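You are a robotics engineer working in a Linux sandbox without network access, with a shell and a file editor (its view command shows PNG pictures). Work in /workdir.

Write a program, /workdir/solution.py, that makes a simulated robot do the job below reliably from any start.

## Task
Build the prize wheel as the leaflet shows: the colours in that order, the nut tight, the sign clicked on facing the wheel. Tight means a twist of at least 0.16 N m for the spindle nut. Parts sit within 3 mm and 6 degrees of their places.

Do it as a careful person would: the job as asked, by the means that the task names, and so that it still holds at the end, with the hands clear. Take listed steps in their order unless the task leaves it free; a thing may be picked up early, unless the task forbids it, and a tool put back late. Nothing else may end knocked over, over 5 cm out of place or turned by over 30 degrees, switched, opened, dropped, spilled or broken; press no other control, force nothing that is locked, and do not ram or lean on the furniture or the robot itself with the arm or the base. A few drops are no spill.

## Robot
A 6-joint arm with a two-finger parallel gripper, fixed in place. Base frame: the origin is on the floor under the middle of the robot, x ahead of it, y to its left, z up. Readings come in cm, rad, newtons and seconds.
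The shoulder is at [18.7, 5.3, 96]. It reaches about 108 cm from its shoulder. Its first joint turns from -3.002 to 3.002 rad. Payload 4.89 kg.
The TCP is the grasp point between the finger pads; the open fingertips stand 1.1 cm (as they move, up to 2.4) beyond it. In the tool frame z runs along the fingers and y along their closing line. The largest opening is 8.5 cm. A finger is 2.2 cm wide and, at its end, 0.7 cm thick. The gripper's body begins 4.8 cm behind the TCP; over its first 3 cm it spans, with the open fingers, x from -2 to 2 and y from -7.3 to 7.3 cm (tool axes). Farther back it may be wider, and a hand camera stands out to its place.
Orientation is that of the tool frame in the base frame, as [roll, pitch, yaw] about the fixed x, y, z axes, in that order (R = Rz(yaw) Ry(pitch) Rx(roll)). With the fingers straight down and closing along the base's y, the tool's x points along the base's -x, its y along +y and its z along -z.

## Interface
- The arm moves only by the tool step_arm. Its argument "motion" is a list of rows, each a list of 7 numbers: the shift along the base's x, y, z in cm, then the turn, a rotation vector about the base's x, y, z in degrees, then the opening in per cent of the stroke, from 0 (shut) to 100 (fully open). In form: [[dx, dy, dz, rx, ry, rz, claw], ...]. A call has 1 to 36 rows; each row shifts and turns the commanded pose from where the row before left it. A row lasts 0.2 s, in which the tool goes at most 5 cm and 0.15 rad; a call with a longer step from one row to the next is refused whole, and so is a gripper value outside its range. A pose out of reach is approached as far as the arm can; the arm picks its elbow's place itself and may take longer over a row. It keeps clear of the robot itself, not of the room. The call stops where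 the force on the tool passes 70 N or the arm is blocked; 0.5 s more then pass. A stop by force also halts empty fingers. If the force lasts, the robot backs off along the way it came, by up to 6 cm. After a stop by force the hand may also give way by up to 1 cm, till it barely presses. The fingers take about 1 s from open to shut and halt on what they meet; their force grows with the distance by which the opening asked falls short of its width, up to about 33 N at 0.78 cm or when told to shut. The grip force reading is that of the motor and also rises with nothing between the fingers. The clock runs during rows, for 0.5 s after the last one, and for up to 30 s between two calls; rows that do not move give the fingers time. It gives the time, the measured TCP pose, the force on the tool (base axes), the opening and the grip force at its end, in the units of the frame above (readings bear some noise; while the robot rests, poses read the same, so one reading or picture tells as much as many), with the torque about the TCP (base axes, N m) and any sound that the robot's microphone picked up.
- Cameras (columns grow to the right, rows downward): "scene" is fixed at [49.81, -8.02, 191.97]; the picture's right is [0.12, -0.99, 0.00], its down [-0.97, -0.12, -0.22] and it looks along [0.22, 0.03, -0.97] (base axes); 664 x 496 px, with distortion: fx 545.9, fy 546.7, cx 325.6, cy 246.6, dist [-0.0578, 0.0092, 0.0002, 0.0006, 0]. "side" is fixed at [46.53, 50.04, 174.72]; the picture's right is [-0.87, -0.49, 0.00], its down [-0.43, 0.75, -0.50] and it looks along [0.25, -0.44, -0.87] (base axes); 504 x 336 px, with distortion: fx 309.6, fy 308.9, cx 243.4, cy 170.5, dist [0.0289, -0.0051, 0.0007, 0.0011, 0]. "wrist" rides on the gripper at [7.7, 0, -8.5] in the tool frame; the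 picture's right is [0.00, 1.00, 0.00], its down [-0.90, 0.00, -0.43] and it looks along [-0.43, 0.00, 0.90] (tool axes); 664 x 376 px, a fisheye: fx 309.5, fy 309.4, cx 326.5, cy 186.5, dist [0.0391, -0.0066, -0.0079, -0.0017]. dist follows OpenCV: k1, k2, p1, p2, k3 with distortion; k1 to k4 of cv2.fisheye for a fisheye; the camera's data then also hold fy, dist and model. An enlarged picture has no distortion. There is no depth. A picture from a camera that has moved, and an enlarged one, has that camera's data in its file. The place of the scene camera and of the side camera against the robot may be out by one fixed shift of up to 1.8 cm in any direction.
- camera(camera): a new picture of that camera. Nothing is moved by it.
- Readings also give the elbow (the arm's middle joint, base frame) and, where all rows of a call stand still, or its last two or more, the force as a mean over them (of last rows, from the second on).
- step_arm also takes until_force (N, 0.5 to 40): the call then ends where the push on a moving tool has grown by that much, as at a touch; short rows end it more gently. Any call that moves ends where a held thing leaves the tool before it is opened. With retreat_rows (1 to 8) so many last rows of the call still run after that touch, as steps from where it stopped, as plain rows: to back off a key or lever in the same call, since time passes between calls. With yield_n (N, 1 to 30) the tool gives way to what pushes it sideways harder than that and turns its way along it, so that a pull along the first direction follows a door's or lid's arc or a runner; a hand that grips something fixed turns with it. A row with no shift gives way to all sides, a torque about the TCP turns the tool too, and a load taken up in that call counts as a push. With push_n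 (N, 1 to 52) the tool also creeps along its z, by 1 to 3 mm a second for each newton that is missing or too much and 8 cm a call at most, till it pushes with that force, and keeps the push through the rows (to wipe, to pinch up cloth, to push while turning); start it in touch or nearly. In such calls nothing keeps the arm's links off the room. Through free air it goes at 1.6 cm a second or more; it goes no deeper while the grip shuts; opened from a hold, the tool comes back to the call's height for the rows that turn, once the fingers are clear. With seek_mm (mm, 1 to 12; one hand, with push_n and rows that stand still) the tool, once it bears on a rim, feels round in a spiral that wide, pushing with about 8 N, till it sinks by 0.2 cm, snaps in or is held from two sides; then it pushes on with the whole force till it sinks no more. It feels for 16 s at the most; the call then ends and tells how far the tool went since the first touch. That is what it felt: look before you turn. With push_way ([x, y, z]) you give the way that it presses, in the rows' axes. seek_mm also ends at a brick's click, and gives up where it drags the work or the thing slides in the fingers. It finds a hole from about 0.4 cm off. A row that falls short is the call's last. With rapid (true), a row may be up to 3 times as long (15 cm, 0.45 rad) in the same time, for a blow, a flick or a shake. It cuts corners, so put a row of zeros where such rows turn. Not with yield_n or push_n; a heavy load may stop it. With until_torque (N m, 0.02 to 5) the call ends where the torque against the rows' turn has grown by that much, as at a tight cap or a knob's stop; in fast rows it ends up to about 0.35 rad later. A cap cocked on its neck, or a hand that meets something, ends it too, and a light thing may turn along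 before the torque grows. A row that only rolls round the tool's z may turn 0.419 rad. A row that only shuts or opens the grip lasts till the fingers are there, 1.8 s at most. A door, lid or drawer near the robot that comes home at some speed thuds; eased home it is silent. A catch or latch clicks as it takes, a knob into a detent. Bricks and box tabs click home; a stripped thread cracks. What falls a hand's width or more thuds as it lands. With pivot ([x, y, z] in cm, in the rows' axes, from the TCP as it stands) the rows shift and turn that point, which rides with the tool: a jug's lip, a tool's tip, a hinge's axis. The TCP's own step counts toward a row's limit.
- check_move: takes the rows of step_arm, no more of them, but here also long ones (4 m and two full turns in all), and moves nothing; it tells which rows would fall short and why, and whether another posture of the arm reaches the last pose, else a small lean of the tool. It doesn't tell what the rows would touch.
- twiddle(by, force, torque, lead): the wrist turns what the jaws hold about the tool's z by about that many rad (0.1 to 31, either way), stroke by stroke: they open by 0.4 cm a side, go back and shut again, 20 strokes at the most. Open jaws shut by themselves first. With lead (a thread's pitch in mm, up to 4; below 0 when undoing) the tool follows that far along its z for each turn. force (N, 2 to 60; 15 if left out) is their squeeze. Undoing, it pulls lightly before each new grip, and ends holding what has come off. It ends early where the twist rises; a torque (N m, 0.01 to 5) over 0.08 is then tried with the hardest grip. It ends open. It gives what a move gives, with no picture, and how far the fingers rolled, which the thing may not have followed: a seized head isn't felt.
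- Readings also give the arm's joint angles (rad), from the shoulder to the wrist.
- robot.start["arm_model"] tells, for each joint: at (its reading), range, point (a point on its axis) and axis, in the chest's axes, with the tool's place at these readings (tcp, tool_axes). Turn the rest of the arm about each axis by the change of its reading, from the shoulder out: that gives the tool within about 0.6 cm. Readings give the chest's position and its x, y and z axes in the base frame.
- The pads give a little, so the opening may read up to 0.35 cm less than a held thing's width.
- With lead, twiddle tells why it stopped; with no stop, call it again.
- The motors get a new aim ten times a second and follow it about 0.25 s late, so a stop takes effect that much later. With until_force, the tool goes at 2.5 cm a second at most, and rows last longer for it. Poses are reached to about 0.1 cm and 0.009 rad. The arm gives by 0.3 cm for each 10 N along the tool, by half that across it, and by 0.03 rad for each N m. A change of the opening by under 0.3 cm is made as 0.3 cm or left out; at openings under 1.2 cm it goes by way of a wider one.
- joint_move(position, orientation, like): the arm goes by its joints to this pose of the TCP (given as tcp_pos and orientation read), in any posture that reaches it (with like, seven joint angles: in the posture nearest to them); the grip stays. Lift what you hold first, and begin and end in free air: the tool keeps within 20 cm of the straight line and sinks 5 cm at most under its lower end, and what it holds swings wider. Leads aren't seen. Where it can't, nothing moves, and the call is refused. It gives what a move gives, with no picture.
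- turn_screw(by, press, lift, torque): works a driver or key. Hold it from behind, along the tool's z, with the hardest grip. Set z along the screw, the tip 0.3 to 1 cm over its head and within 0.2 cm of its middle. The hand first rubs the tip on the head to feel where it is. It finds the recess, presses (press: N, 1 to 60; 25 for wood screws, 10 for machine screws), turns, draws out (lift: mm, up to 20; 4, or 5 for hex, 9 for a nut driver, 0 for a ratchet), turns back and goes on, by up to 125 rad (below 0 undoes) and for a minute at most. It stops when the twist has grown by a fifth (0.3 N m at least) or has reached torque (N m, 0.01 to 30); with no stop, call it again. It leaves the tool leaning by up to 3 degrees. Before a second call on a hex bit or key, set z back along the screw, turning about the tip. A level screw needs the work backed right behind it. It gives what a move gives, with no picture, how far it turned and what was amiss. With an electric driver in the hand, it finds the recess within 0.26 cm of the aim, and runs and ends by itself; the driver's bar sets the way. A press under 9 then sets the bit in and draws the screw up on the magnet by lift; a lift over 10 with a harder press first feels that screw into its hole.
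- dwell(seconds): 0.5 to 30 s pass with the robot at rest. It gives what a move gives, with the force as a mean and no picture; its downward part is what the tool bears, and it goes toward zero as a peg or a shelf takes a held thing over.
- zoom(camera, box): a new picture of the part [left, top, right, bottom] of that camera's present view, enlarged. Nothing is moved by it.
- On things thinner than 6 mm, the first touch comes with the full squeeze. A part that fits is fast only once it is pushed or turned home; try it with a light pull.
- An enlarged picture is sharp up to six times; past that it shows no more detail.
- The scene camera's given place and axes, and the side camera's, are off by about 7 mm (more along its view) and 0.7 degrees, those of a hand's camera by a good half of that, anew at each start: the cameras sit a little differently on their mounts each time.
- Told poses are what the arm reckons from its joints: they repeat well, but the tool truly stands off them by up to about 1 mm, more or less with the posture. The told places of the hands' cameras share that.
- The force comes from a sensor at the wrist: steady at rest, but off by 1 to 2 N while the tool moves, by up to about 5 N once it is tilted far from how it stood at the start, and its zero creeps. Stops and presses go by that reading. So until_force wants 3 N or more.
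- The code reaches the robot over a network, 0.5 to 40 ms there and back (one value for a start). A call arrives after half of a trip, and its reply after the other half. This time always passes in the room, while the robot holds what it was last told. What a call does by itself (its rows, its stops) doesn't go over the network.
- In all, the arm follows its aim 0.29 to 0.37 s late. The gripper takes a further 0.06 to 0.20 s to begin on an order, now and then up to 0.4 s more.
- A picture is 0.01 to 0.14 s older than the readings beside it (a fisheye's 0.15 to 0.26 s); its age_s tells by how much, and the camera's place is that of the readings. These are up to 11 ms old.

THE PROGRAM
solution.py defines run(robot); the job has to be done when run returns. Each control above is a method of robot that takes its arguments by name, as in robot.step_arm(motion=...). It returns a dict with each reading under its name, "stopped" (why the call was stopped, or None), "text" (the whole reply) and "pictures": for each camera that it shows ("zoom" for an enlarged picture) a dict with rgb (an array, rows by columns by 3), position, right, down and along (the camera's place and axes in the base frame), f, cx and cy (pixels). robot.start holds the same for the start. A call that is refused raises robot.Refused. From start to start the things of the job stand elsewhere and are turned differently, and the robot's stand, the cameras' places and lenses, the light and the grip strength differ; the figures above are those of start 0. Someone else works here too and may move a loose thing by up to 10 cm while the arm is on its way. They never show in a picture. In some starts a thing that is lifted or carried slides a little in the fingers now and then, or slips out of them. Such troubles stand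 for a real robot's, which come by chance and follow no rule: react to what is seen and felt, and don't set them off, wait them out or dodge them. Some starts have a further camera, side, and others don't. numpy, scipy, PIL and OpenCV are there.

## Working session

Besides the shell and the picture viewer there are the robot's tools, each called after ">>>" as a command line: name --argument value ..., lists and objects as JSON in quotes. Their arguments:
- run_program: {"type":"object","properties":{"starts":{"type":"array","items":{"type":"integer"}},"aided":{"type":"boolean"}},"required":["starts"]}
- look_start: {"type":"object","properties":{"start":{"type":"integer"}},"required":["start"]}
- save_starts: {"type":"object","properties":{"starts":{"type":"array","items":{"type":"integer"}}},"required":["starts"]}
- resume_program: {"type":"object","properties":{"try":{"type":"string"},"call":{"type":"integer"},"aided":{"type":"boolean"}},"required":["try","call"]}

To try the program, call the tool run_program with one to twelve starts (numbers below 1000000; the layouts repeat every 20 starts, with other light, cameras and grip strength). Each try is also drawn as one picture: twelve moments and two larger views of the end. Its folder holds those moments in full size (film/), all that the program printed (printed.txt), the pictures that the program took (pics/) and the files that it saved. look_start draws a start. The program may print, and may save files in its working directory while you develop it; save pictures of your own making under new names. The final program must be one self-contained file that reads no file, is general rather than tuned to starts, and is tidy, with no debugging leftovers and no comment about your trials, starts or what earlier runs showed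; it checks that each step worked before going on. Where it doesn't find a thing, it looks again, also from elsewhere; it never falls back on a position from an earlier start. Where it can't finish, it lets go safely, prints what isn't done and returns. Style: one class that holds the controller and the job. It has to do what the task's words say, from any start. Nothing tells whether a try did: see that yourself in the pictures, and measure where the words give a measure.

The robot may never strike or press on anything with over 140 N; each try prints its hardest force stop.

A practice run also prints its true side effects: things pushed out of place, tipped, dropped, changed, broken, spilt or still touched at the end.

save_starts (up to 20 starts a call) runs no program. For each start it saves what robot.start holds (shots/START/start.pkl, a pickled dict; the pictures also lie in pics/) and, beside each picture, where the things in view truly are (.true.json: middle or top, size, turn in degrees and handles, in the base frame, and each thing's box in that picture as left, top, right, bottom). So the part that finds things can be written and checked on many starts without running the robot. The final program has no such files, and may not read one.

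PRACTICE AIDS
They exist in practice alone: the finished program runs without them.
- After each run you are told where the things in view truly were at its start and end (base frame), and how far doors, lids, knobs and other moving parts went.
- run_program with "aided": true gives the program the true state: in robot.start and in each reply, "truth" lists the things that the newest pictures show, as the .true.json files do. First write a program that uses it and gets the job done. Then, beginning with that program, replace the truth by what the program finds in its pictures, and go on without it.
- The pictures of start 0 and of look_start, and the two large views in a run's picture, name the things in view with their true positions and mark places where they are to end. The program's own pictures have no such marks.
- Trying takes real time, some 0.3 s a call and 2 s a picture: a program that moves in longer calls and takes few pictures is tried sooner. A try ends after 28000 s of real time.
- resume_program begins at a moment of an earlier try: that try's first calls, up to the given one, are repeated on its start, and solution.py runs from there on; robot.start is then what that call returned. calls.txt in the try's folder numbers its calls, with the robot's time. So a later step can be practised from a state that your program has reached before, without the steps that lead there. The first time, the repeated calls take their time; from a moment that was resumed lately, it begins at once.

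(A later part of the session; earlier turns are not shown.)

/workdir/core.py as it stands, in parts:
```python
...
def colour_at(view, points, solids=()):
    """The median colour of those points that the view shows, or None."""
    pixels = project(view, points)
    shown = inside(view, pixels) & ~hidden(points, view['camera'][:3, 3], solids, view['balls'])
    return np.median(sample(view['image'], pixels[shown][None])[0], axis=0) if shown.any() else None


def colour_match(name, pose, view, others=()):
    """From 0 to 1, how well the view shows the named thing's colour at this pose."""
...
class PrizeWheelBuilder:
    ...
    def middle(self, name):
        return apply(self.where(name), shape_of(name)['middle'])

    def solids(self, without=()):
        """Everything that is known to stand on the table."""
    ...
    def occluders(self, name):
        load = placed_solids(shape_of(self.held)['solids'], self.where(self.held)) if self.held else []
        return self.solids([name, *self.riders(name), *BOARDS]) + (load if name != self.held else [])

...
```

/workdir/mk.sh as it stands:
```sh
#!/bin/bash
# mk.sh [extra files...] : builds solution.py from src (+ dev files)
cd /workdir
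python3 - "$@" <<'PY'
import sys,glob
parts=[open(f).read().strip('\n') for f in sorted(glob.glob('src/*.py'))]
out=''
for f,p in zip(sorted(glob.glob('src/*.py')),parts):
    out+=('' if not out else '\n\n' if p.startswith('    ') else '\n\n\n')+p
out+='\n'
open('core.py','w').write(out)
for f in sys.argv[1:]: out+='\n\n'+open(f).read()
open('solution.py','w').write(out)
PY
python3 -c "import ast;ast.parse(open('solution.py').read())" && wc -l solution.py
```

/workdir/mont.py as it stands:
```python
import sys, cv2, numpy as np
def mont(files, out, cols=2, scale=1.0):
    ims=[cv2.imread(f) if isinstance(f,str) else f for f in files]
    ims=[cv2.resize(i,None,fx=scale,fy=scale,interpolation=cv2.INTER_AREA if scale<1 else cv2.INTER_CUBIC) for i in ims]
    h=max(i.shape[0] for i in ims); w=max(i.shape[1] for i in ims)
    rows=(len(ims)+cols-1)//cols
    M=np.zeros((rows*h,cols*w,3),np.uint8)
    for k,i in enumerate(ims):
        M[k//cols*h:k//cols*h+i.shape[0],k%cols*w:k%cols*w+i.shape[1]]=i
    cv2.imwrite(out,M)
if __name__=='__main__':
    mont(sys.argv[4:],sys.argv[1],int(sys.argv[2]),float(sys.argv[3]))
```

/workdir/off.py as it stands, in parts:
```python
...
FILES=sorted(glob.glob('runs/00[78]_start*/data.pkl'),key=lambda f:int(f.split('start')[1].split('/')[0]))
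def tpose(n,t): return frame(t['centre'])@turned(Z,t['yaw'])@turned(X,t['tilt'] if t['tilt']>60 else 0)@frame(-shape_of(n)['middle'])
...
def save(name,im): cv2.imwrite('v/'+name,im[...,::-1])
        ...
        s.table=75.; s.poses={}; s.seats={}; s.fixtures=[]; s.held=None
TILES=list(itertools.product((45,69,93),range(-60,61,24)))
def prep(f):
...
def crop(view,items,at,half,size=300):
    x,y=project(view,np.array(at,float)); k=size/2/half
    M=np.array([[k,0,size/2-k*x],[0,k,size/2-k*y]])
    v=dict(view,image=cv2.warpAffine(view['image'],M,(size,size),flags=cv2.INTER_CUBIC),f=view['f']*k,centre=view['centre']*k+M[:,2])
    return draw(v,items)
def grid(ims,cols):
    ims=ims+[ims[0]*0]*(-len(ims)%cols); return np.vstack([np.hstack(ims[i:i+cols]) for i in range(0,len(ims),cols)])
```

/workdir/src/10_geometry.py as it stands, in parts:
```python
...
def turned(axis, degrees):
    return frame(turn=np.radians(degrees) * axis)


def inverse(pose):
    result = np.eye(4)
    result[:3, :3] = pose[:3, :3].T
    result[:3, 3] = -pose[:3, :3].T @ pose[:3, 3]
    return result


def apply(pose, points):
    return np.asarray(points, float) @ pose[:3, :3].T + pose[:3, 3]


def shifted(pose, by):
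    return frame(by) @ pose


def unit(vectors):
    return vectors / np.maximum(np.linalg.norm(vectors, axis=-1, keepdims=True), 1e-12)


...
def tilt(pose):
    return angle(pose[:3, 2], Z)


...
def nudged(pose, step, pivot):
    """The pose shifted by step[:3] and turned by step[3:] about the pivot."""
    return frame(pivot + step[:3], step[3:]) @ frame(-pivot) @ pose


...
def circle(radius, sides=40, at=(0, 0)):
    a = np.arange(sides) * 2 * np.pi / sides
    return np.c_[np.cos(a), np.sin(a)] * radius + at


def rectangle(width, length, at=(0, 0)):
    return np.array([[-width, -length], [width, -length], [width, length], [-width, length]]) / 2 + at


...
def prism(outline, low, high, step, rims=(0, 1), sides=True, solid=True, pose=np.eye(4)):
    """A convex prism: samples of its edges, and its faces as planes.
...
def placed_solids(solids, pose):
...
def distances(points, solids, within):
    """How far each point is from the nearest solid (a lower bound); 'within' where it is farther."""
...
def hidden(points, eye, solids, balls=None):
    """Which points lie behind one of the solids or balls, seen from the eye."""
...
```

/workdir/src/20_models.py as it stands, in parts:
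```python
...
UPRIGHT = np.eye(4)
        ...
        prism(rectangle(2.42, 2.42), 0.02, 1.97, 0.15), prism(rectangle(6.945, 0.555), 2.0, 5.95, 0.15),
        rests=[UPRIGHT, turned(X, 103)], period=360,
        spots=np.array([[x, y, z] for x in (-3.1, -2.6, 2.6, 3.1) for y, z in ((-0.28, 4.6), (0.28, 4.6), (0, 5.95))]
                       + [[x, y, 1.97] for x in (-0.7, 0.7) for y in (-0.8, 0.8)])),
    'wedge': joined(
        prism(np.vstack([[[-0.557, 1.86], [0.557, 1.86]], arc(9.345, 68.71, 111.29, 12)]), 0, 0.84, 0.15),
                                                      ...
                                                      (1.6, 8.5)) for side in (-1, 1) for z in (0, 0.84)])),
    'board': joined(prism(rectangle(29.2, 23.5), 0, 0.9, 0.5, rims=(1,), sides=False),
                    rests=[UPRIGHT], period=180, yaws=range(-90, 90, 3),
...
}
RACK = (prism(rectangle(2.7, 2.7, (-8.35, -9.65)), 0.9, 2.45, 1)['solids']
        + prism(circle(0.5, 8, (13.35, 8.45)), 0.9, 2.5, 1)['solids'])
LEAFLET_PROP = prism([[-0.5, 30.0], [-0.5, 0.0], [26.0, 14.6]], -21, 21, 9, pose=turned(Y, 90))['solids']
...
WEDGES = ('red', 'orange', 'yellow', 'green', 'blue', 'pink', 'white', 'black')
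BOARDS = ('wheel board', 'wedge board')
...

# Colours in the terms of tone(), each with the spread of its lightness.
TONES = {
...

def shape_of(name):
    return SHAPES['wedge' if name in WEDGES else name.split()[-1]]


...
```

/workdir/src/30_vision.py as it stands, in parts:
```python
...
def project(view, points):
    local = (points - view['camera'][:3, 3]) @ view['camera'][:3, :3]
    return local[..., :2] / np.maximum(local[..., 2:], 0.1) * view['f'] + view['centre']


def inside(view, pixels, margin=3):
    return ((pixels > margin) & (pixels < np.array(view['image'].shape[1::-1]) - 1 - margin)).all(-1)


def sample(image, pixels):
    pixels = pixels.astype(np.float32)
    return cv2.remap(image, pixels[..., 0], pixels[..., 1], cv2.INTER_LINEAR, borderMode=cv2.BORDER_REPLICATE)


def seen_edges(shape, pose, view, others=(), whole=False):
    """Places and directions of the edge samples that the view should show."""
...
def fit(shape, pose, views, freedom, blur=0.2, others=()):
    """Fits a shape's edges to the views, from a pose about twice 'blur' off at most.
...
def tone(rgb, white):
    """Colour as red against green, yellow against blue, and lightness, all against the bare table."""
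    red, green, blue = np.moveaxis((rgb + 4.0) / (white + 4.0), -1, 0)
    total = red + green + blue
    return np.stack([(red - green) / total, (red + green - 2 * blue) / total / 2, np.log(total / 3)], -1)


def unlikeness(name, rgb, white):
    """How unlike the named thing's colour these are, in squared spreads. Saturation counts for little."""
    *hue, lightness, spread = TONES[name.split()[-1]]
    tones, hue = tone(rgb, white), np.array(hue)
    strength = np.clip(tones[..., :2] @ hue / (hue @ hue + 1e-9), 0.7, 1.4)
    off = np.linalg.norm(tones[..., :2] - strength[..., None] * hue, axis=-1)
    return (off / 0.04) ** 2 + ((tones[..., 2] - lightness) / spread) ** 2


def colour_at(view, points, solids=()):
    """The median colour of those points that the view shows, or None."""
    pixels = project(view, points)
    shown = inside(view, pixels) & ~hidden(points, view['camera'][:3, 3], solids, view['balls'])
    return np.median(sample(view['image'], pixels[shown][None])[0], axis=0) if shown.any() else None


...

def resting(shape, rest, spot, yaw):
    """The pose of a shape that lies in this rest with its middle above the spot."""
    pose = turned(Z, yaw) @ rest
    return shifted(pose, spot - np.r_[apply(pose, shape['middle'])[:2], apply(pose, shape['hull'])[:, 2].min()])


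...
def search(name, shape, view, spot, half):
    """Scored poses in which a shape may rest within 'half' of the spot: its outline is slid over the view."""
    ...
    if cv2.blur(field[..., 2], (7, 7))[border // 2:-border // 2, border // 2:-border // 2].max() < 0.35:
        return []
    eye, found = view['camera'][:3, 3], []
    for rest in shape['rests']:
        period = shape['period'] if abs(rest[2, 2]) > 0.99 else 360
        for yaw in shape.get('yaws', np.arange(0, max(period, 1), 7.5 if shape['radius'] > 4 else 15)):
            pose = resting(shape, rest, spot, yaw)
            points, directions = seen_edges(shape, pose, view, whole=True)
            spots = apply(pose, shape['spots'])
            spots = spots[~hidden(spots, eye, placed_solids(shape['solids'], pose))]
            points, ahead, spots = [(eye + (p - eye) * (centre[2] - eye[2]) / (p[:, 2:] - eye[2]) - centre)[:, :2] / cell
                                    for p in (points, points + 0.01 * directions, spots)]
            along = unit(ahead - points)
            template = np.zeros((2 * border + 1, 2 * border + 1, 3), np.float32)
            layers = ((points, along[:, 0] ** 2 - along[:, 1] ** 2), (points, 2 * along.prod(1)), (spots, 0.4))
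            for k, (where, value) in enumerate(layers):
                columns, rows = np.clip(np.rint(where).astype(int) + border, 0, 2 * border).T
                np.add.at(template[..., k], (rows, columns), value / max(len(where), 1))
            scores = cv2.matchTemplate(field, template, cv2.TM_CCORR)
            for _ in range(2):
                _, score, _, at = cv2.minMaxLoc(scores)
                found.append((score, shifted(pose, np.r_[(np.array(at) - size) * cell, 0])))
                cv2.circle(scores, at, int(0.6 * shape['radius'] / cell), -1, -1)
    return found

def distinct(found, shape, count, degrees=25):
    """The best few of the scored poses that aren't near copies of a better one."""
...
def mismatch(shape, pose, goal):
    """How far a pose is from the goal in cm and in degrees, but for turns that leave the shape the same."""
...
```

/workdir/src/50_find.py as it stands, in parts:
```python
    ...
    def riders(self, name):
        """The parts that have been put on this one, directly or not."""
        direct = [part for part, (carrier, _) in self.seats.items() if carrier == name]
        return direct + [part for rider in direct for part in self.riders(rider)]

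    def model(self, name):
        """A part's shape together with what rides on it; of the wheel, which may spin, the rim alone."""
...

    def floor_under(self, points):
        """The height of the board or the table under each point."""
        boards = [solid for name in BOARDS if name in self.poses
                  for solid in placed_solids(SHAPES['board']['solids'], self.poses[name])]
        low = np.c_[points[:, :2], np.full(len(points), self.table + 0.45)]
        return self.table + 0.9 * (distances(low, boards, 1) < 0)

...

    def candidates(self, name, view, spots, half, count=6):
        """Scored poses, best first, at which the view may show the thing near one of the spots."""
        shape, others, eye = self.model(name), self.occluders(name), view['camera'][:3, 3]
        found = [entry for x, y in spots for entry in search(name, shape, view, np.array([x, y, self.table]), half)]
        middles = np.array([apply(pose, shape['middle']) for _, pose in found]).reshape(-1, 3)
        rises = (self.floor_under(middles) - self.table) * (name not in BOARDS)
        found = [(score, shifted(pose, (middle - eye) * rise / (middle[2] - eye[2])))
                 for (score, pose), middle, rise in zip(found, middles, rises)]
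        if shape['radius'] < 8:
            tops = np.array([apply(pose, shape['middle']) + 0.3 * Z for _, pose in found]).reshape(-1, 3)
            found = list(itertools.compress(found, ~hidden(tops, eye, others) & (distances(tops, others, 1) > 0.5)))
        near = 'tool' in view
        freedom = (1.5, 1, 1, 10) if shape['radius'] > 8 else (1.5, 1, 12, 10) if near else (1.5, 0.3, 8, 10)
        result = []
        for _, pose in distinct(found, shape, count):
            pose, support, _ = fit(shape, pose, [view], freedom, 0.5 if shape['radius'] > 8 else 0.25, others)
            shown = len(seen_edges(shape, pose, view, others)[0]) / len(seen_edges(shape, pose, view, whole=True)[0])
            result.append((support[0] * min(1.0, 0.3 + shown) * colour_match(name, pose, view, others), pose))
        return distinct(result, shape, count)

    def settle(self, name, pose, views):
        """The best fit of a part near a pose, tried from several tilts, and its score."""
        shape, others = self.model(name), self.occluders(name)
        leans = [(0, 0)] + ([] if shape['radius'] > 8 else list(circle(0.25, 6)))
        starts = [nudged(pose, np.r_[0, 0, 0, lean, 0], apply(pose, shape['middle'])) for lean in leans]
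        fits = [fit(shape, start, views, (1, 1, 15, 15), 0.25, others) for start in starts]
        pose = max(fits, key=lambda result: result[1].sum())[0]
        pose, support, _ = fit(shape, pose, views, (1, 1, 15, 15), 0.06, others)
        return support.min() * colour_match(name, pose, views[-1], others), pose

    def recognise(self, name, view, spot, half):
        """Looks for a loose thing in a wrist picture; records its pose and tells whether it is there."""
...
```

```bash
cd /workdir && python3 - <<'EOF'
s=open('src/20_models.py').read()
s=s.replace("rectangle(29.2, 23.5)","rectangle(29.8, 23.85)")
s=s.replace("""RACK = (prism(rectangle(2.7, 2.7, (-8.35, -9.65)), 0.9, 2.45, 1)['solids']
        + prism(circle(0.5, 8, (13.35, 8.45)), 0.9, 2.5, 1)['solids'])""","""POST_HOLDER, SIGN_PEG = np.array([-8.5, -9.75, 0.9]), np.array([13.25, 8.4, 0.9])
RACK = (prism(rectangle(2.75, 2.75, POST_HOLDER[:2]), 0.9, 2.45, 1)['solids']
        + prism(circle(0.5, 8, SIGN_PEG[:2]), 0.9, 2.3, 1)['solids'])""")
a=s.index("# Colours in the terms"); b=s.index("def shape_of")
s=s[:a]+'''# Colours in the terms of tone(), then the spreads of hue and of lightness; metal mirrors what is near it.
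TONES = {
    'red': (0.30, 0.155, -0.6, 0.035, 0.4), 'orange': (0.26, 0.26, -0.43, 0.035, 0.4),
    'yellow': (0.075, 0.275, -0.17, 0.035, 0.4), 'green': (-0.21, 0.065, -0.74, 0.04, 0.4),
    'blue': (-0.08, -0.26, -0.57, 0.04, 0.4), 'pink': (0.155, 0.015, -0.16, 0.035, 0.4),
    'white': (0.01, 0.015, 0.1, 0.03, 0.3), 'black': (0, -0.01, -1.1, 0.03, 0.3),
    'foot': (0, -0.01, -1.0, 0.03, 0.3), 'wheel': (0, 0, 0, 0.03, 0.3), 'nut': (0, 0, -1.15, 0.03, 0.4),
    'collar': (0.105, 0.29, -0.45, 0.04, 0.7), 'cover': (0, 0.01, -0.3, 0.06, 1.5),
    'post': (0.02, 0.04, -0.3, 0.05, 0.7), 'arrow': (0.34, 0.18, -0.65, 0.04, 0.4),
    'sign': (0.085, 0.32, -0.33, 0.04, 0.6), 'board': (0.07, 0.125, -0.26, 0.04, 0.4),
    'leaflet': (0.01, 0.02, -0.12, 0.04, 0.5),
}


'''+s[b:]
open('src/20_models.py','w').write(s)
s=open('src/30_vision.py').read()
s=s.replace("*hue, lightness, spread = TONES","*hue, lightness, hue_spread, spread = TONES").replace("(off / 0.04) ** 2","(off / hue_spread) ** 2")
open('src/30_vision.py','w').write(s)
s=open('src/50_find.py').read()
s=s.replace("""        near = 'tool' in view
        freedom = (1.5, 1, 1, 10) if shape['radius'] > 8 else (1.5, 1, 12, 10) if near else (1.5, 0.3, 8, 10)
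""","""        height, lean = (0.01, 0.1) if shape['radius'] > 8 else (0.1, 12) if 'tool' in view else (0.02, 8)
""").replace("fit(shape, pose, [view], freedom, 0.5 if shape['radius'] > 8 else 0.25, others)","fit(shape, pose, [view], (1.5, height, lean, 10), 0.5 if lean < 1 else 0.25, others)")
a=s.index("        leans = [(0, 0)]"); b=s.index("        return support.min()")
s=s[:a]+'''        leans = [(0, 0)] + ([] if shape['radius'] > 8 else list(circle(0.25, 6)))
        starts = [nudged(pose, np.r_[0, 0, 0, lean, 0], apply(pose, shape['middle'])) for lean in leans]
        freedom = (1, 0.002, 0.02, 15) if name == 'foot' else (1, 1, 15, 15)
        fits = [fit(shape, start, views, freedom, 0.25, others) for start in starts]
        pose, support, _ = fit(shape, max(fits, key=lambda result: result[1].sum())[0], views, freedom, 0.06, others)
'''+s[b:]
open('src/50_find.py','w').write(s)
s=open('src/50_find.py').read()
s=s.replace("found = [(score, shifted(pose, (middle - eye) * rise / (middle[2] - eye[2])))","found = [(score, shifted(pose, rise * Z + (middle - eye) * [1, 1, 0] * rise / (middle[2] - eye[2])))")
open('src/50_find.py','w').write(s)
EOF
rm runs/*/prep.pkl; ./mk.sh collect.py; cat > t6.py <<'EOF'
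from off import *
np.set_printoptions(precision=2,suppress=True,linewidth=200)
for f in FILES[int(sys.argv[1])::2]:
    d,tr,b,sv=prep(f); t0=time.time(); out=[]
    for n in tr:
        if n in('wheel','foot'): continue
        c=b.candidates(n,sv,TILES,12) if n!='post' else b.candidates(n,sv,[apply(b.poses['wheel board'],POST_HOLDER)[:2]],2); sh=shape_of(n)
        dist=[np.linalg.norm(apply(p,sh['middle'])-tr[n]['centre']) for s,p in c]
        wrong=max([s for (s,p),e in zip(c,dist) if e>3],default=0)
        if dist[0]>.8 or c[0][0]-wrong<.2 or c[0][0]<.7: out.append('%s %.2f/%.2f e%.1f'%(n,c[0][0],wrong,dist[0]))
        b.poses[n]=c[0][1]
    print(f[5:17],'  %.0fs'%(time.time()-t0),', '.join(out)); t0=time.time(); out=[]
    for n in tr:
        if n not in d: continue
        ok=b.recognise(n,d[n][0],b.middle(n),2.5); P=b.poses[n]
        sc,Q=b.settle(n,P,d[n])
        e=np.linalg.norm(b.middle(n)-tr[n]['centre']); m=mismatch(shape_of(n),P,Q)
        if not ok or e>.4 or abs(tilt(Q)-tr[n]['tilt'])>2.5 or m[1]>8 or sc<shape_of(n).get('sure',.6)+.05: out.append('%s %s e%.2f t%.0f/%.0f/%d m%.2f,%.0f s%.2f'%(n,ok,e,tilt(P),tilt(Q),tr[n]['tilt'],*m,sc))
    print('     wrist %.0fs'%(time.time()-t0),', '.join(out))
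EOF
export OMP_NUM_THREADS=1 OPENBLAS_NUM_THREADS=1; (python3 t6.py 0 > /tmp/a.txt 2>&1 &  python3 t6.py 1 > /tmp/b.txt 2>&1; wait); cat /tmp/a.txt /tmp/b.txt
```

```text
894 solution.py
007_start0/d   30s white 0.85/0.28 e0.8, post 0.72/0.55 e0.1
     wrist 10s post False e0.08 t1/0/0 m0.12,4 s0.77
008_start4/d   34s collar 0.87/0.74 e0.1, white 0.80/0.47 e0.8, cover 0.83/0.80 e0.1, sign 0.59/0.40 e0.6
     wrist 9s post True e0.99 t4/0/0 m1.08,5 s0.69
008_start12/   32s collar 0.90/0.83 e0.3, blue 0.90/0.06 e1.1, cover 0.77/0.67 e0.1, nut 0.86/0.75 e0.1
     wrist 11s black True e0.07 t2/1/0 m0.19,2 s0.49, post False e0.17 t4/1/0 m0.23,5 s0.78
008_start16/   34s green 0.64/0.07 e0.4, cover 0.82/0.67 e0.6, sign 0.64/0.18 e0.1
     wrist 12s post True e1.03 t1/0/0 m0.91,0 s0.76, arrow True e0.47 t4/21/20 m0.42,23 s0.87, sign True e2.10 t70/70/103 m0.02,0 s0.64
008_start18/   36s post 0.70/0.52 e1.3
     wrist 12s black True e0.11 t4/1/0 m0.31,5 s0.53, post True e0.72 t1/0/0 m0.66,1 s0.77, arrow True e0.08 t4/3/0 m0.06,6 s0.85
008_start1/d   32s cover 0.86/0.74 e0.6, post 0.68/0.51 e0.1
     wrist 10s green True e0.16 t1/0/0 m0.32,1 s0.54, post True e0.73 t2/0/0 m0.57,2 s0.78, arrow True e0.21 t3/4/0 m0.17,6 s0.80
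008_start9/d   33s collar 0.91/0.72 e0.1, cover 0.73/0.73 e0.5
     wrist 9s blue True e0.05 t1/1/0 m0.29,1 s0.51, green True e0.03 t4/0/0 m0.26,3 s0.59, orange True e0.08 t1/1/0 m0.09,1 s0.53, post True e0.78 t0/0/0 m0.61,1 s0.79
008_start13/   30s post 0.80/0.65 e0.0, arrow 0.96/0.73 e1.0, nut 0.78/0.78 e42.3
     wrist 11s post True e1.00 t1/1/0 m0.94,2 s0.66, arrow True e0.05 t4/3/0 m0.06,5 s0.67, nut False e42.26 t83/83/90 m0.00,0 s0.00
008_start17/   36s yellow 0.83/0.06 e0.8, cover 0.78/0.62 e0.0
     wrist 11s collar True e0.04 t4/0/0 m0.09,4 s0.56, white True e0.08 t2/0/0 m0.20,2 s0.63, post True e1.68 t4/0/0 m1.83,4 s0.65, arrow True e0.04 t3/3/0 m0.12,6 s0.86
```

```bash
cd /workdir && cat > t7.py <<'EOF'
from off import *
np.set_printoptions(precision=2,suppress=True,linewidth=200)
ims=[]
def F(k): return [f for f in FILES if 'start%d/'%k in f][0]
for k,n in ((13,'nut'),(9,'cover'),(4,'cover'),(16,'sign')):
    d,tr,b,sv=prep(F(k)); sh=shape_of(n)
    for m in tr:
        if m!=n: b.poses[m]=tpose(m,tr[m])
    c=b.candidates(n,sv,TILES,12)
    print(k,n,[(round(float(s),2),round(tilt(p)),np.linalg.norm(apply(p,sh['middle'])-tr[n]['centre']).round(1)) for s,p in c])
    for s,p in c[:2]: ims.append(crop(sv,[(sh,p)],apply(p,sh['middle']),80,250))
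for k,n in ((12,'black'),(9,'blue'),(17,'collar'),(16,'sign')):
    d,tr,b,sv=prep(F(k)); sh=shape_of(n)
    for m in tr: b.poses[m]=tpose(m,tr[m])
    b.recognise(n,d[n][0],b.middle(n),2.5)
    sc,Q=b.settle(n,b.poses[n],d[n])
    print(k,n,sc,tilt(Q),fit(sh,Q,d[n],(1,1,15,15),.05,b.occluders(n))[1],[colour_match(n,Q,v) for v in d[n]],[tone(colour_at(v,apply(Q,sh['spots']),placed_solids(sh['solids'],Q)),v['white']) for v in d[n]])
    for v in d[n]: ims.append(crop(v,[(sh,Q)],apply(Q,sh['middle']),300,250))
save('a.png',grid(ims,4))
EOF
python3 t7.py
```

```text
13 nut [(0.78, 83, np.float64(42.3)), (0.62, 78, np.float64(35.7)), (0.58, 86, np.float64(54.0)), (0.54, 79, np.float64(52.5)), (0.54, 95, np.float64(51.6)), (0.42, 97, np.float64(35.7))]
9 cover [(0.73, 14, np.float64(0.5)), (0.73, 94, np.float64(55.2)), (0.66, 90, np.float64(49.0)), (0.52, 84, np.float64(45.5)), (0.49, 88, np.float64(32.9)), (0.3, 100, np.float64(57.7))]
4 cover [(0.83, 1, np.float64(0.1)), (0.8, 87, np.float64(88.1)), (0.75, 93, np.float64(88.1)), (0.66, 88, np.float64(88.7)), (0.65, 92, np.float64(88.7)), (0.63, 87, np.float64(100.1))]
16 sign [(0.64, 102, np.float64(0.1)), (0.47, 71, np.float64(2.4)), (0.35, 11, np.float64(2.7)), (0.35, 11, np.float64(2.7)), (0.34, 104, np.float64(0.6)), (0.18, 11, np.float64(59.3))]
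12 black 0.498406711495929 0.7860818822259902 [0.73 0.9 ] [np.float64(0.9958231615002686), np.float64(0.6620628565868143)] [array([ 0.  , -0.  , -1.28], dtype=float32), array([ 0.  , -0.  , -0.48], dtype=float32)]
9 blue 0.50952283703158 0.6018833523050882 [0.66 0.9 ] [np.float64(0.9931761573442549), np.float64(0.7805115318874323)] [array([-0.06, -0.21, -0.85], dtype=float32), array([-0.03, -0.13, -0.12], dtype=float32)]
17 collar 0.6168872095055564 0.05393100307878745 [0.98 0.98] [np.float64(0.9939033616589085), np.float64(0.6267074525058852)] [array([ 0.11,  0.32, -0.93], dtype=float32), array([0.01, 0.16, 0.2 ], dtype=float32)]
16 sign 0.6356600092914321 69.96419025263741 [0.64 0.73] [np.float64(0.9998804043086966), np.float64(0.999985835220283)] [array([ 0.08,  0.33, -0.19], dtype=float32), array([ 0.08,  0.33, -0.3 ], dtype=float32)]
```

View /workdir/v/a.png

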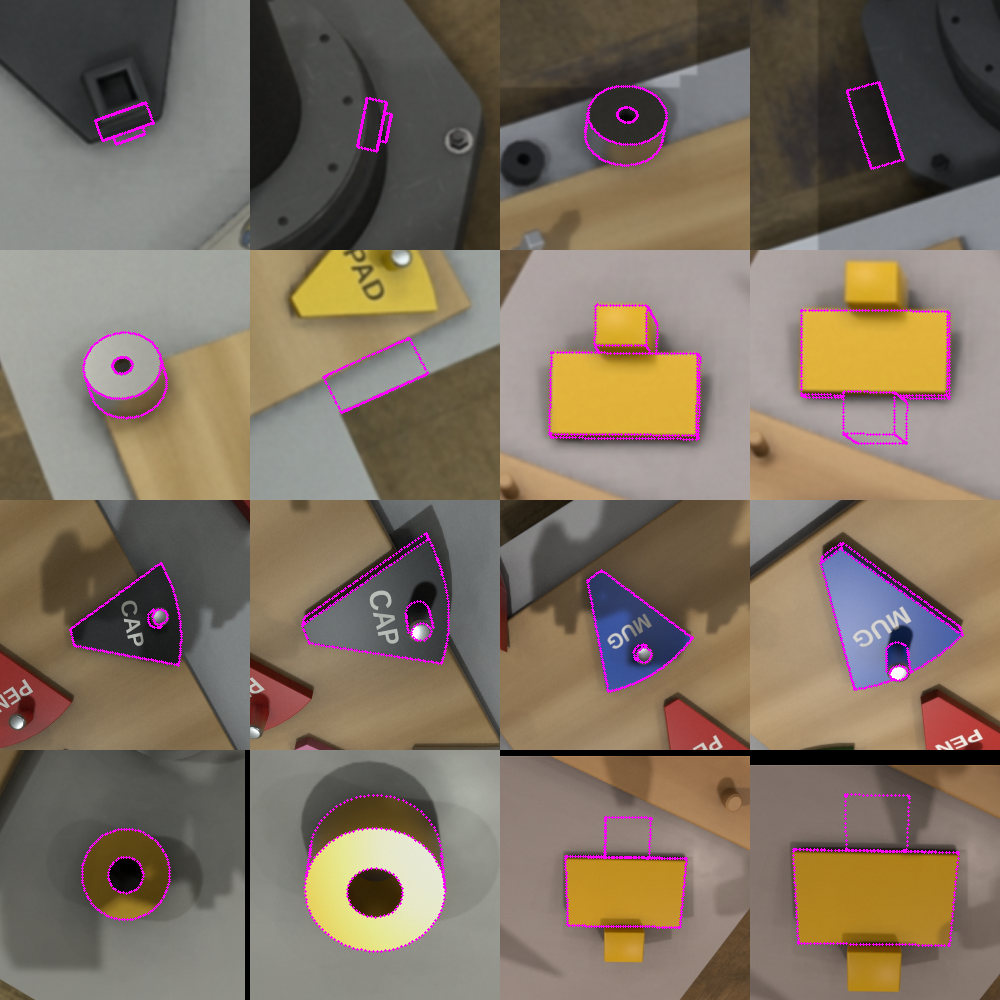

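```bash
cd /workdir && cat > t7.py <<'EOF'
from off import *
np.set_printoptions(precision=2,suppress=True,linewidth=200)
ims=[]
def F(k): return [f for f in FILES if 'start%d/'%k in f][0]
for k,n in ((13,'nut'),(16,'sign'),(4,'sign')):
    d,tr,b,sv=prep(F(k)); sh=shape_of(n)
    for m in tr: b.poses[m]=tpose(m,tr[m])
    c=b.candidates(n,sv,[tr[n]['centre'][:2]],3)
    print(k,n,tr[n],[(round(float(s),2),round(tilt(p)),np.linalg.norm(apply(p,sh['middle'])-tr[n]['centre']).round(1)) for s,p in c])
    sc,Q=b.settle(n,b.poses[n],d[n])
    print(k,n,sc,tilt(Q),fit(sh,Q,d[n],(1,1,15,15),.05,b.occluders(n))[1],b.settle(n,b.poses[n],d[n][:1])[0])
    ims.append(crop(sv,[],apply(Q,sh['middle']),60,330))
    for v in d[n]: ims.append(crop(v,[(sh,Q)],apply(Q,sh['middle']),260,330))
save('a.png',grid(ims,3))
EOF
python3 t7.py
```

```text
13 nut {'name': 'spindle nut', 'centre': [53.9, 34.3, 76.3], 'size': [2.8, 2.8, 1.5], 'yaw': -96.0, 'tilt': 90, 'foot_top_z': [74.5, 78.1]} [(0.69, 89, np.float64(0.1)), (0.68, 88, np.float64(0.3)), (0.62, 28, np.float64(0.6)), (0.51, 86, np.float64(0.2)), (0.51, 95, np.float64(0.1)), (0.44, 98, np.float64(0.2))]
13 nut 0.8827619742667248 89.68273918155981 [0.95 0.92] 0.9516621091451078
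16 sign {'name': 'prize wheel sign', 'centre': [96.4, 37.2, 76.0], 'size': [7.0, 2.5, 6.0], 'yaw': -68.0, 'tilt': 103, 'foot_top_z': [74.1, 77.8]} [(0.64, 102, np.float64(0.1)), (0.47, 71, np.float64(2.4)), (0.35, 11, np.float64(2.7)), (0.35, 11, np.float64(2.7)), (0.34, 104, np.float64(0.6)), (0.32, 105, np.float64(0.5))]
16 sign 0.5342174120502364 101.95888398568042 [0.92 0.92] 0.5867025953151845
4 sign {'name': 'prize wheel sign', 'centre': [66.0, 43.8, 76.3], 'size': [7.0, 2.5, 6.0], 'yaw': -179.0, 'tilt': 127, 'foot_top_z': [73.4, 79.1]} [(0.59, 112, np.float64(0.6)), (0.53, 16, np.float64(3.8)), (0.48, 100, np.float64(2.0)), (0.42, 113, np.float64(3.2)), (0.37, 6, np.float64(4.8)), (0.37, 6, np.float64(4.8))]
4 sign 0.8308964190967182 127.72649356821286 [0.83 0.87] 0.8794295593498561
```

View /workdir/v/a.png

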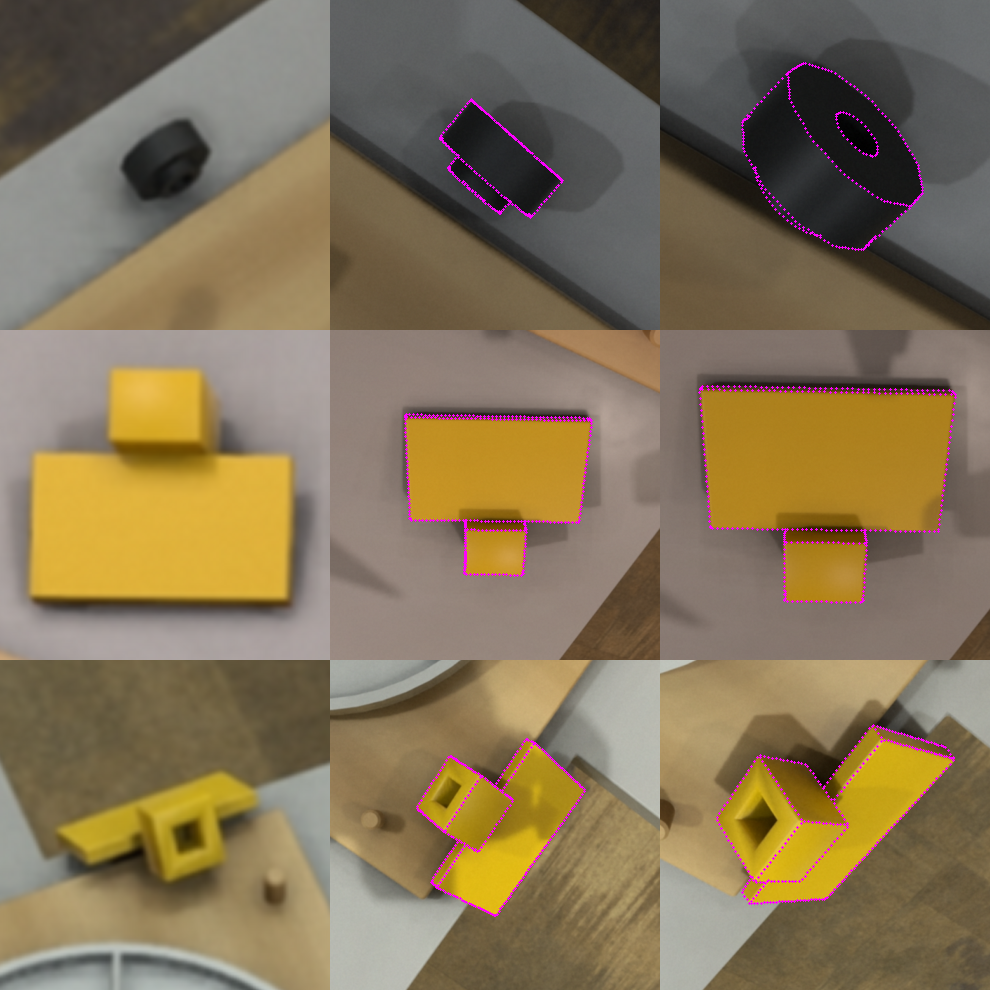

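```bash
cd /workdir && python3 - <<'EOF'
s=open('src/30_vision.py').read()
a=s.index("def colour_at"); b=s.index("def resting")
s=s[:a]+'''def colour_at(view, points):
    """The median colour of the view at these points."""
    return np.median(sample(view['image'], project(view, points)[None])[0], axis=0)


def shown_spots(shape, pose, eye):
    """The shape's colour spots that can be seen from the eye, weighted by how squarely they face it."""
    spots, own_eye = shape['spots'], apply(inverse(pose), eye)
    normals = np.array([unit(np.array([np.subtract(*distances(np.array([spot + step, spot - step]), shape['solids'], 1))
                                       for step in 0.05 * np.eye(3)])) for spot in spots])
    weights = np.maximum((normals * unit(own_eye - spots)).sum(1), 0) ** 2 * ~hidden(spots, own_eye, shape['solids'])
    return apply(pose, spots), weights


def colour_match(name, pose, view, others=()):
    """From 0 to 1, how well the view shows the named thing's colour at this pose."""
    eye = view['camera'][:3, 3]
    spots, weights = shown_spots(shape_of(name), pose, eye)
    pixels = project(view, spots)
    weights = weights * (inside(view, pixels) & ~hidden(spots, eye, others, view['balls']))
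    if weights.sum() < 0.1 or view['white'] is None:
        return 1.0
    off = unlikeness(name, sample(view['image'], pixels[None])[0], view['white'])
    return min(1.0, 1.15 * np.average(1 / (1 + (off / 7) ** 2), weights=weights))


'''+s[b:]
s=s.replace('''    spots, own_eye = shape['spots'], apply(inverse(pose), eye)
    normals = np.array([unit(np.array([np.subtract(*distances(np.array([spot + step, spot - step]), shape['solids'], 1))
                                       for step in 0.05 * np.eye(3)])) for spot in spots])
''','''    spots, own_eye = shape['spots'], apply(inverse(pose), eye)
    normals = unit(np.transpose([distances(spots + step, shape['solids'], 1) - distances(spots - step, shape['solids'], 1)
                                 for step in 0.05 * np.eye(3)]))
''')
s=s.replace("""            spots = apply(pose, shape['spots'])
            spots = spots[~hidden(spots, eye, placed_solids(shape['solids'], pose))]
""","""            spots, weights = shown_spots(shape, pose, eye)
""").replace("""            layers = ((points, along[:, 0] ** 2 - along[:, 1] ** 2), (points, 2 * along.prod(1)), (spots, 0.4))
""","""            layers = ((points, along[:, 0] ** 2 - along[:, 1] ** 2), (points, 2 * along.prod(1)),
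                      (spots, 0.4 * weights / (weights.mean() + 1e-6)))
""")
open('src/30_vision.py','w').write(s)
s=open('src/20_models.py').read()
a=s.index("        spots=np.array([[x, y, z] for x in (-3.1"); b=s.index("    'wedge': joined")
s=s[:a]+'''        spots=np.array([[x, y, z] for x in (-2.9, 2.9) for y, z in ((-0.28, 2.5), (0.28, 2.5), (0, 5.95))]
                       + [[x, y, z] for x in (-0.6, 0.6) for y, z in ((-1.21, 1), (1.21, 1), (-0.8, 1.97), (0.8, 1.97))])),
'''+s[b:]
s=s.replace("rests=[UPRIGHT, turned(X, 103)], period=360,","rests=[UPRIGHT, turned(X, 103), turned(X, 125)], period=180,")
open('src/20_models.py','w').write(s)
s=open('src/50_find.py').read()
a=s.index("    def floor_under"); b=s.index("    def put")
s=s[:a]+'''    def floor_under(self, point, without):
        """The height of whatever broad thing lies under the point: table, board, foot or wheel."""
        heights = self.table + np.arange(0, 5, 0.1)
        broad = [solid for solid in self.solids(['leaflet', *without]) if solid[2] > 8]
        solid = distances(np.c_[np.tile(point[:2], (len(heights), 1)), heights - 0.05], broad, 1) < 0
        return heights[solid].max(initial=self.table)

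'''+s[b:]
a=s.index("    def candidates"); b=s.index("    def settle")
s=s[:a]+'''    def candidates(self, name, view, spots, half, count=6):
        """Scored poses, best first, at which the view may show the thing near one of the spots."""
        shape, others, eye = self.model(name), self.occluders(name), view['camera'][:3, 3]
        own = self.poses if name in BOARDS else [name, *self.riders(name)]
        large, found, result = shape['radius'] > 8, [], []
        freedom = (1.5, 0.01, 0.1, 10) if large else (1.5, 0.03, 12, 10)
        for spot in spots:
            found += search(name, shape, view, np.r_[spot[:2], self.floor_under(spot, own)], half)
        for _, pose in distinct(found, shape, 3 * count):
            middle = apply(pose, shape['middle'])
            floor = self.floor_under(middle, own)
            rise = floor - apply(pose, shape['hull'])[:, 2].min()
            pose = shifted(pose, (middle - eye) * rise / (middle[2] - eye[2]))
            if len(result) < count and (large or not hidden(middle[None] + (rise + 0.2) * Z, eye, others)[0]):
                pose, support, _ = fit(shape, pose, [view], freedom, 0.5 if large else 0.25, others)
                shown = len(seen_edges(shape, pose, view, others)[0]) / len(seen_edges(shape, pose, view, whole=True)[0])
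                usual = (1.0 if tilt(pose) < 45 else 0.9) * (1.0 if floor < self.table + 1.1 else 0.8)
                result.append((support[0] * min(1.0, 0.3 + shown) * usual * colour_match(name, pose, view, others), pose))
        return distinct(result, shape, count)

'''+s[b:]
s=s.replace("""        freedom = (1, 0.002, 0.02, 15) if name == 'foot' else (1, 1, 15, 15)
""","""        freedom = (1, 0.002, 0.02, 15) if name == 'foot' else (1, 1 if len(views) > 1 else 0.03, 15, 15)
""").replace("return support.min() * colour_match(name, pose, views[-1], others), pose","return support.min() * max(colour_match(name, pose, view, others) for view in views), pose")
open('src/50_find.py','w').write(s)
s=open('t6.py').read()
s=s.replace("""    for n in tr:
        if n in('wheel','foot'): continue""","""    for n in (*WEDGES,'sign','arrow','post','collar','cover','nut'):""").replace("c=b.candidates(n,sv,TILES,12) if","c=b.candidates(n,sv,TILES,12,10) if")
open('t6.py','w').write(s)
s=open('off.py').read()
s=s.replace("TILES=list(itertools.product((45,69,93),range(-60,61,24)))","TILES=list(itertools.product((48,72,96),range(-60,61,24)))")
open('off.py','w').write(s)
EOF
./mk.sh collect.py;export OMP_NUM_THREADS=1 OPENBLAS_NUM_THREADS=1; (python3 t6.py 0 > /tmp/a.txt 2>&1 &  python3 t6.py 1 > /tmp/b.txt 2>&1; wait); cat /tmp/a.txt /tmp/b.txt
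```

```text
905 solution.py
007_start0/d   40s white 0.86/0.60 e0.8
     wrist 12s white True e0.64 t13/10/10 m0.42,11 s0.78
008_start4/d   45s white 0.80/0.59 e0.8, sign 0.72/0.48 e0.8, post 0.81/0.61 e0.2, cover 0.83/0.72 e0.2
     wrist 12s white True e0.76 t9/11/11 m0.56,5 s0.74, sign True e0.61 t121/128/127 m0.71,7 s0.83
008_start12/   42s blue 0.90/0.09 e1.1, collar 0.90/0.71 e0.3, cover 0.77/0.60 e0.1
     wrist 12s blue True e0.97 t7/1/0 m0.69,7 s0.74
008_start16/   39s sign 0.68/0.38 e0.1, post 0.76/0.56 e0.1, cover 0.59/0.59 e16.0
     wrist 11s cover False e16.05 t95/95/12 m0.00,0 s0.00, arrow True e0.33 t5/21/20 m0.29,17 s0.87
008_start18/   38s white 0.70/0.60 e0.4, post 0.70/0.48 e1.3
     wrist 12s blue True e0.54 t9/8/8 m0.40,2 s0.73, post True e0.54 t6/3/0 m0.36,8 s0.52, arrow True e0.04 t3/3/0 m0.06,5 s0.87
008_start1/d   42s sign 0.68/0.24 e0.3, cover 0.86/0.67 e0.6
     wrist 12s cover True e0.59 t6/14/14 m0.48,13 s0.91, arrow True e0.15 t3/4/0 m0.09,6 s0.83
008_start9/d   41s arrow 0.87/0.68 e0.8
     wrist 12s cover True e0.51 t6/12/12 m0.43,14 s0.88, arrow True e0.63 t5/10/12 m0.47,8 s0.88
008_start13/   39s arrow 0.96/0.58 e1.0, nut 0.75/0.57 e0.3
     wrist 13s orange True e0.52 t12/13/13 m0.32,3 s0.71, arrow True e0.87 t6/3/0 m0.82,6 s0.82
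008_start17/   44s yellow 0.83/0.43 e0.8
     wrist 12s white True e0.09 t2/0/0 m0.20,2 s0.63, yellow True e0.65 t8/11/11 m0.37,3 s0.85, arrow True e0.04 t3/3/0 m0.11,6 s0.86
```

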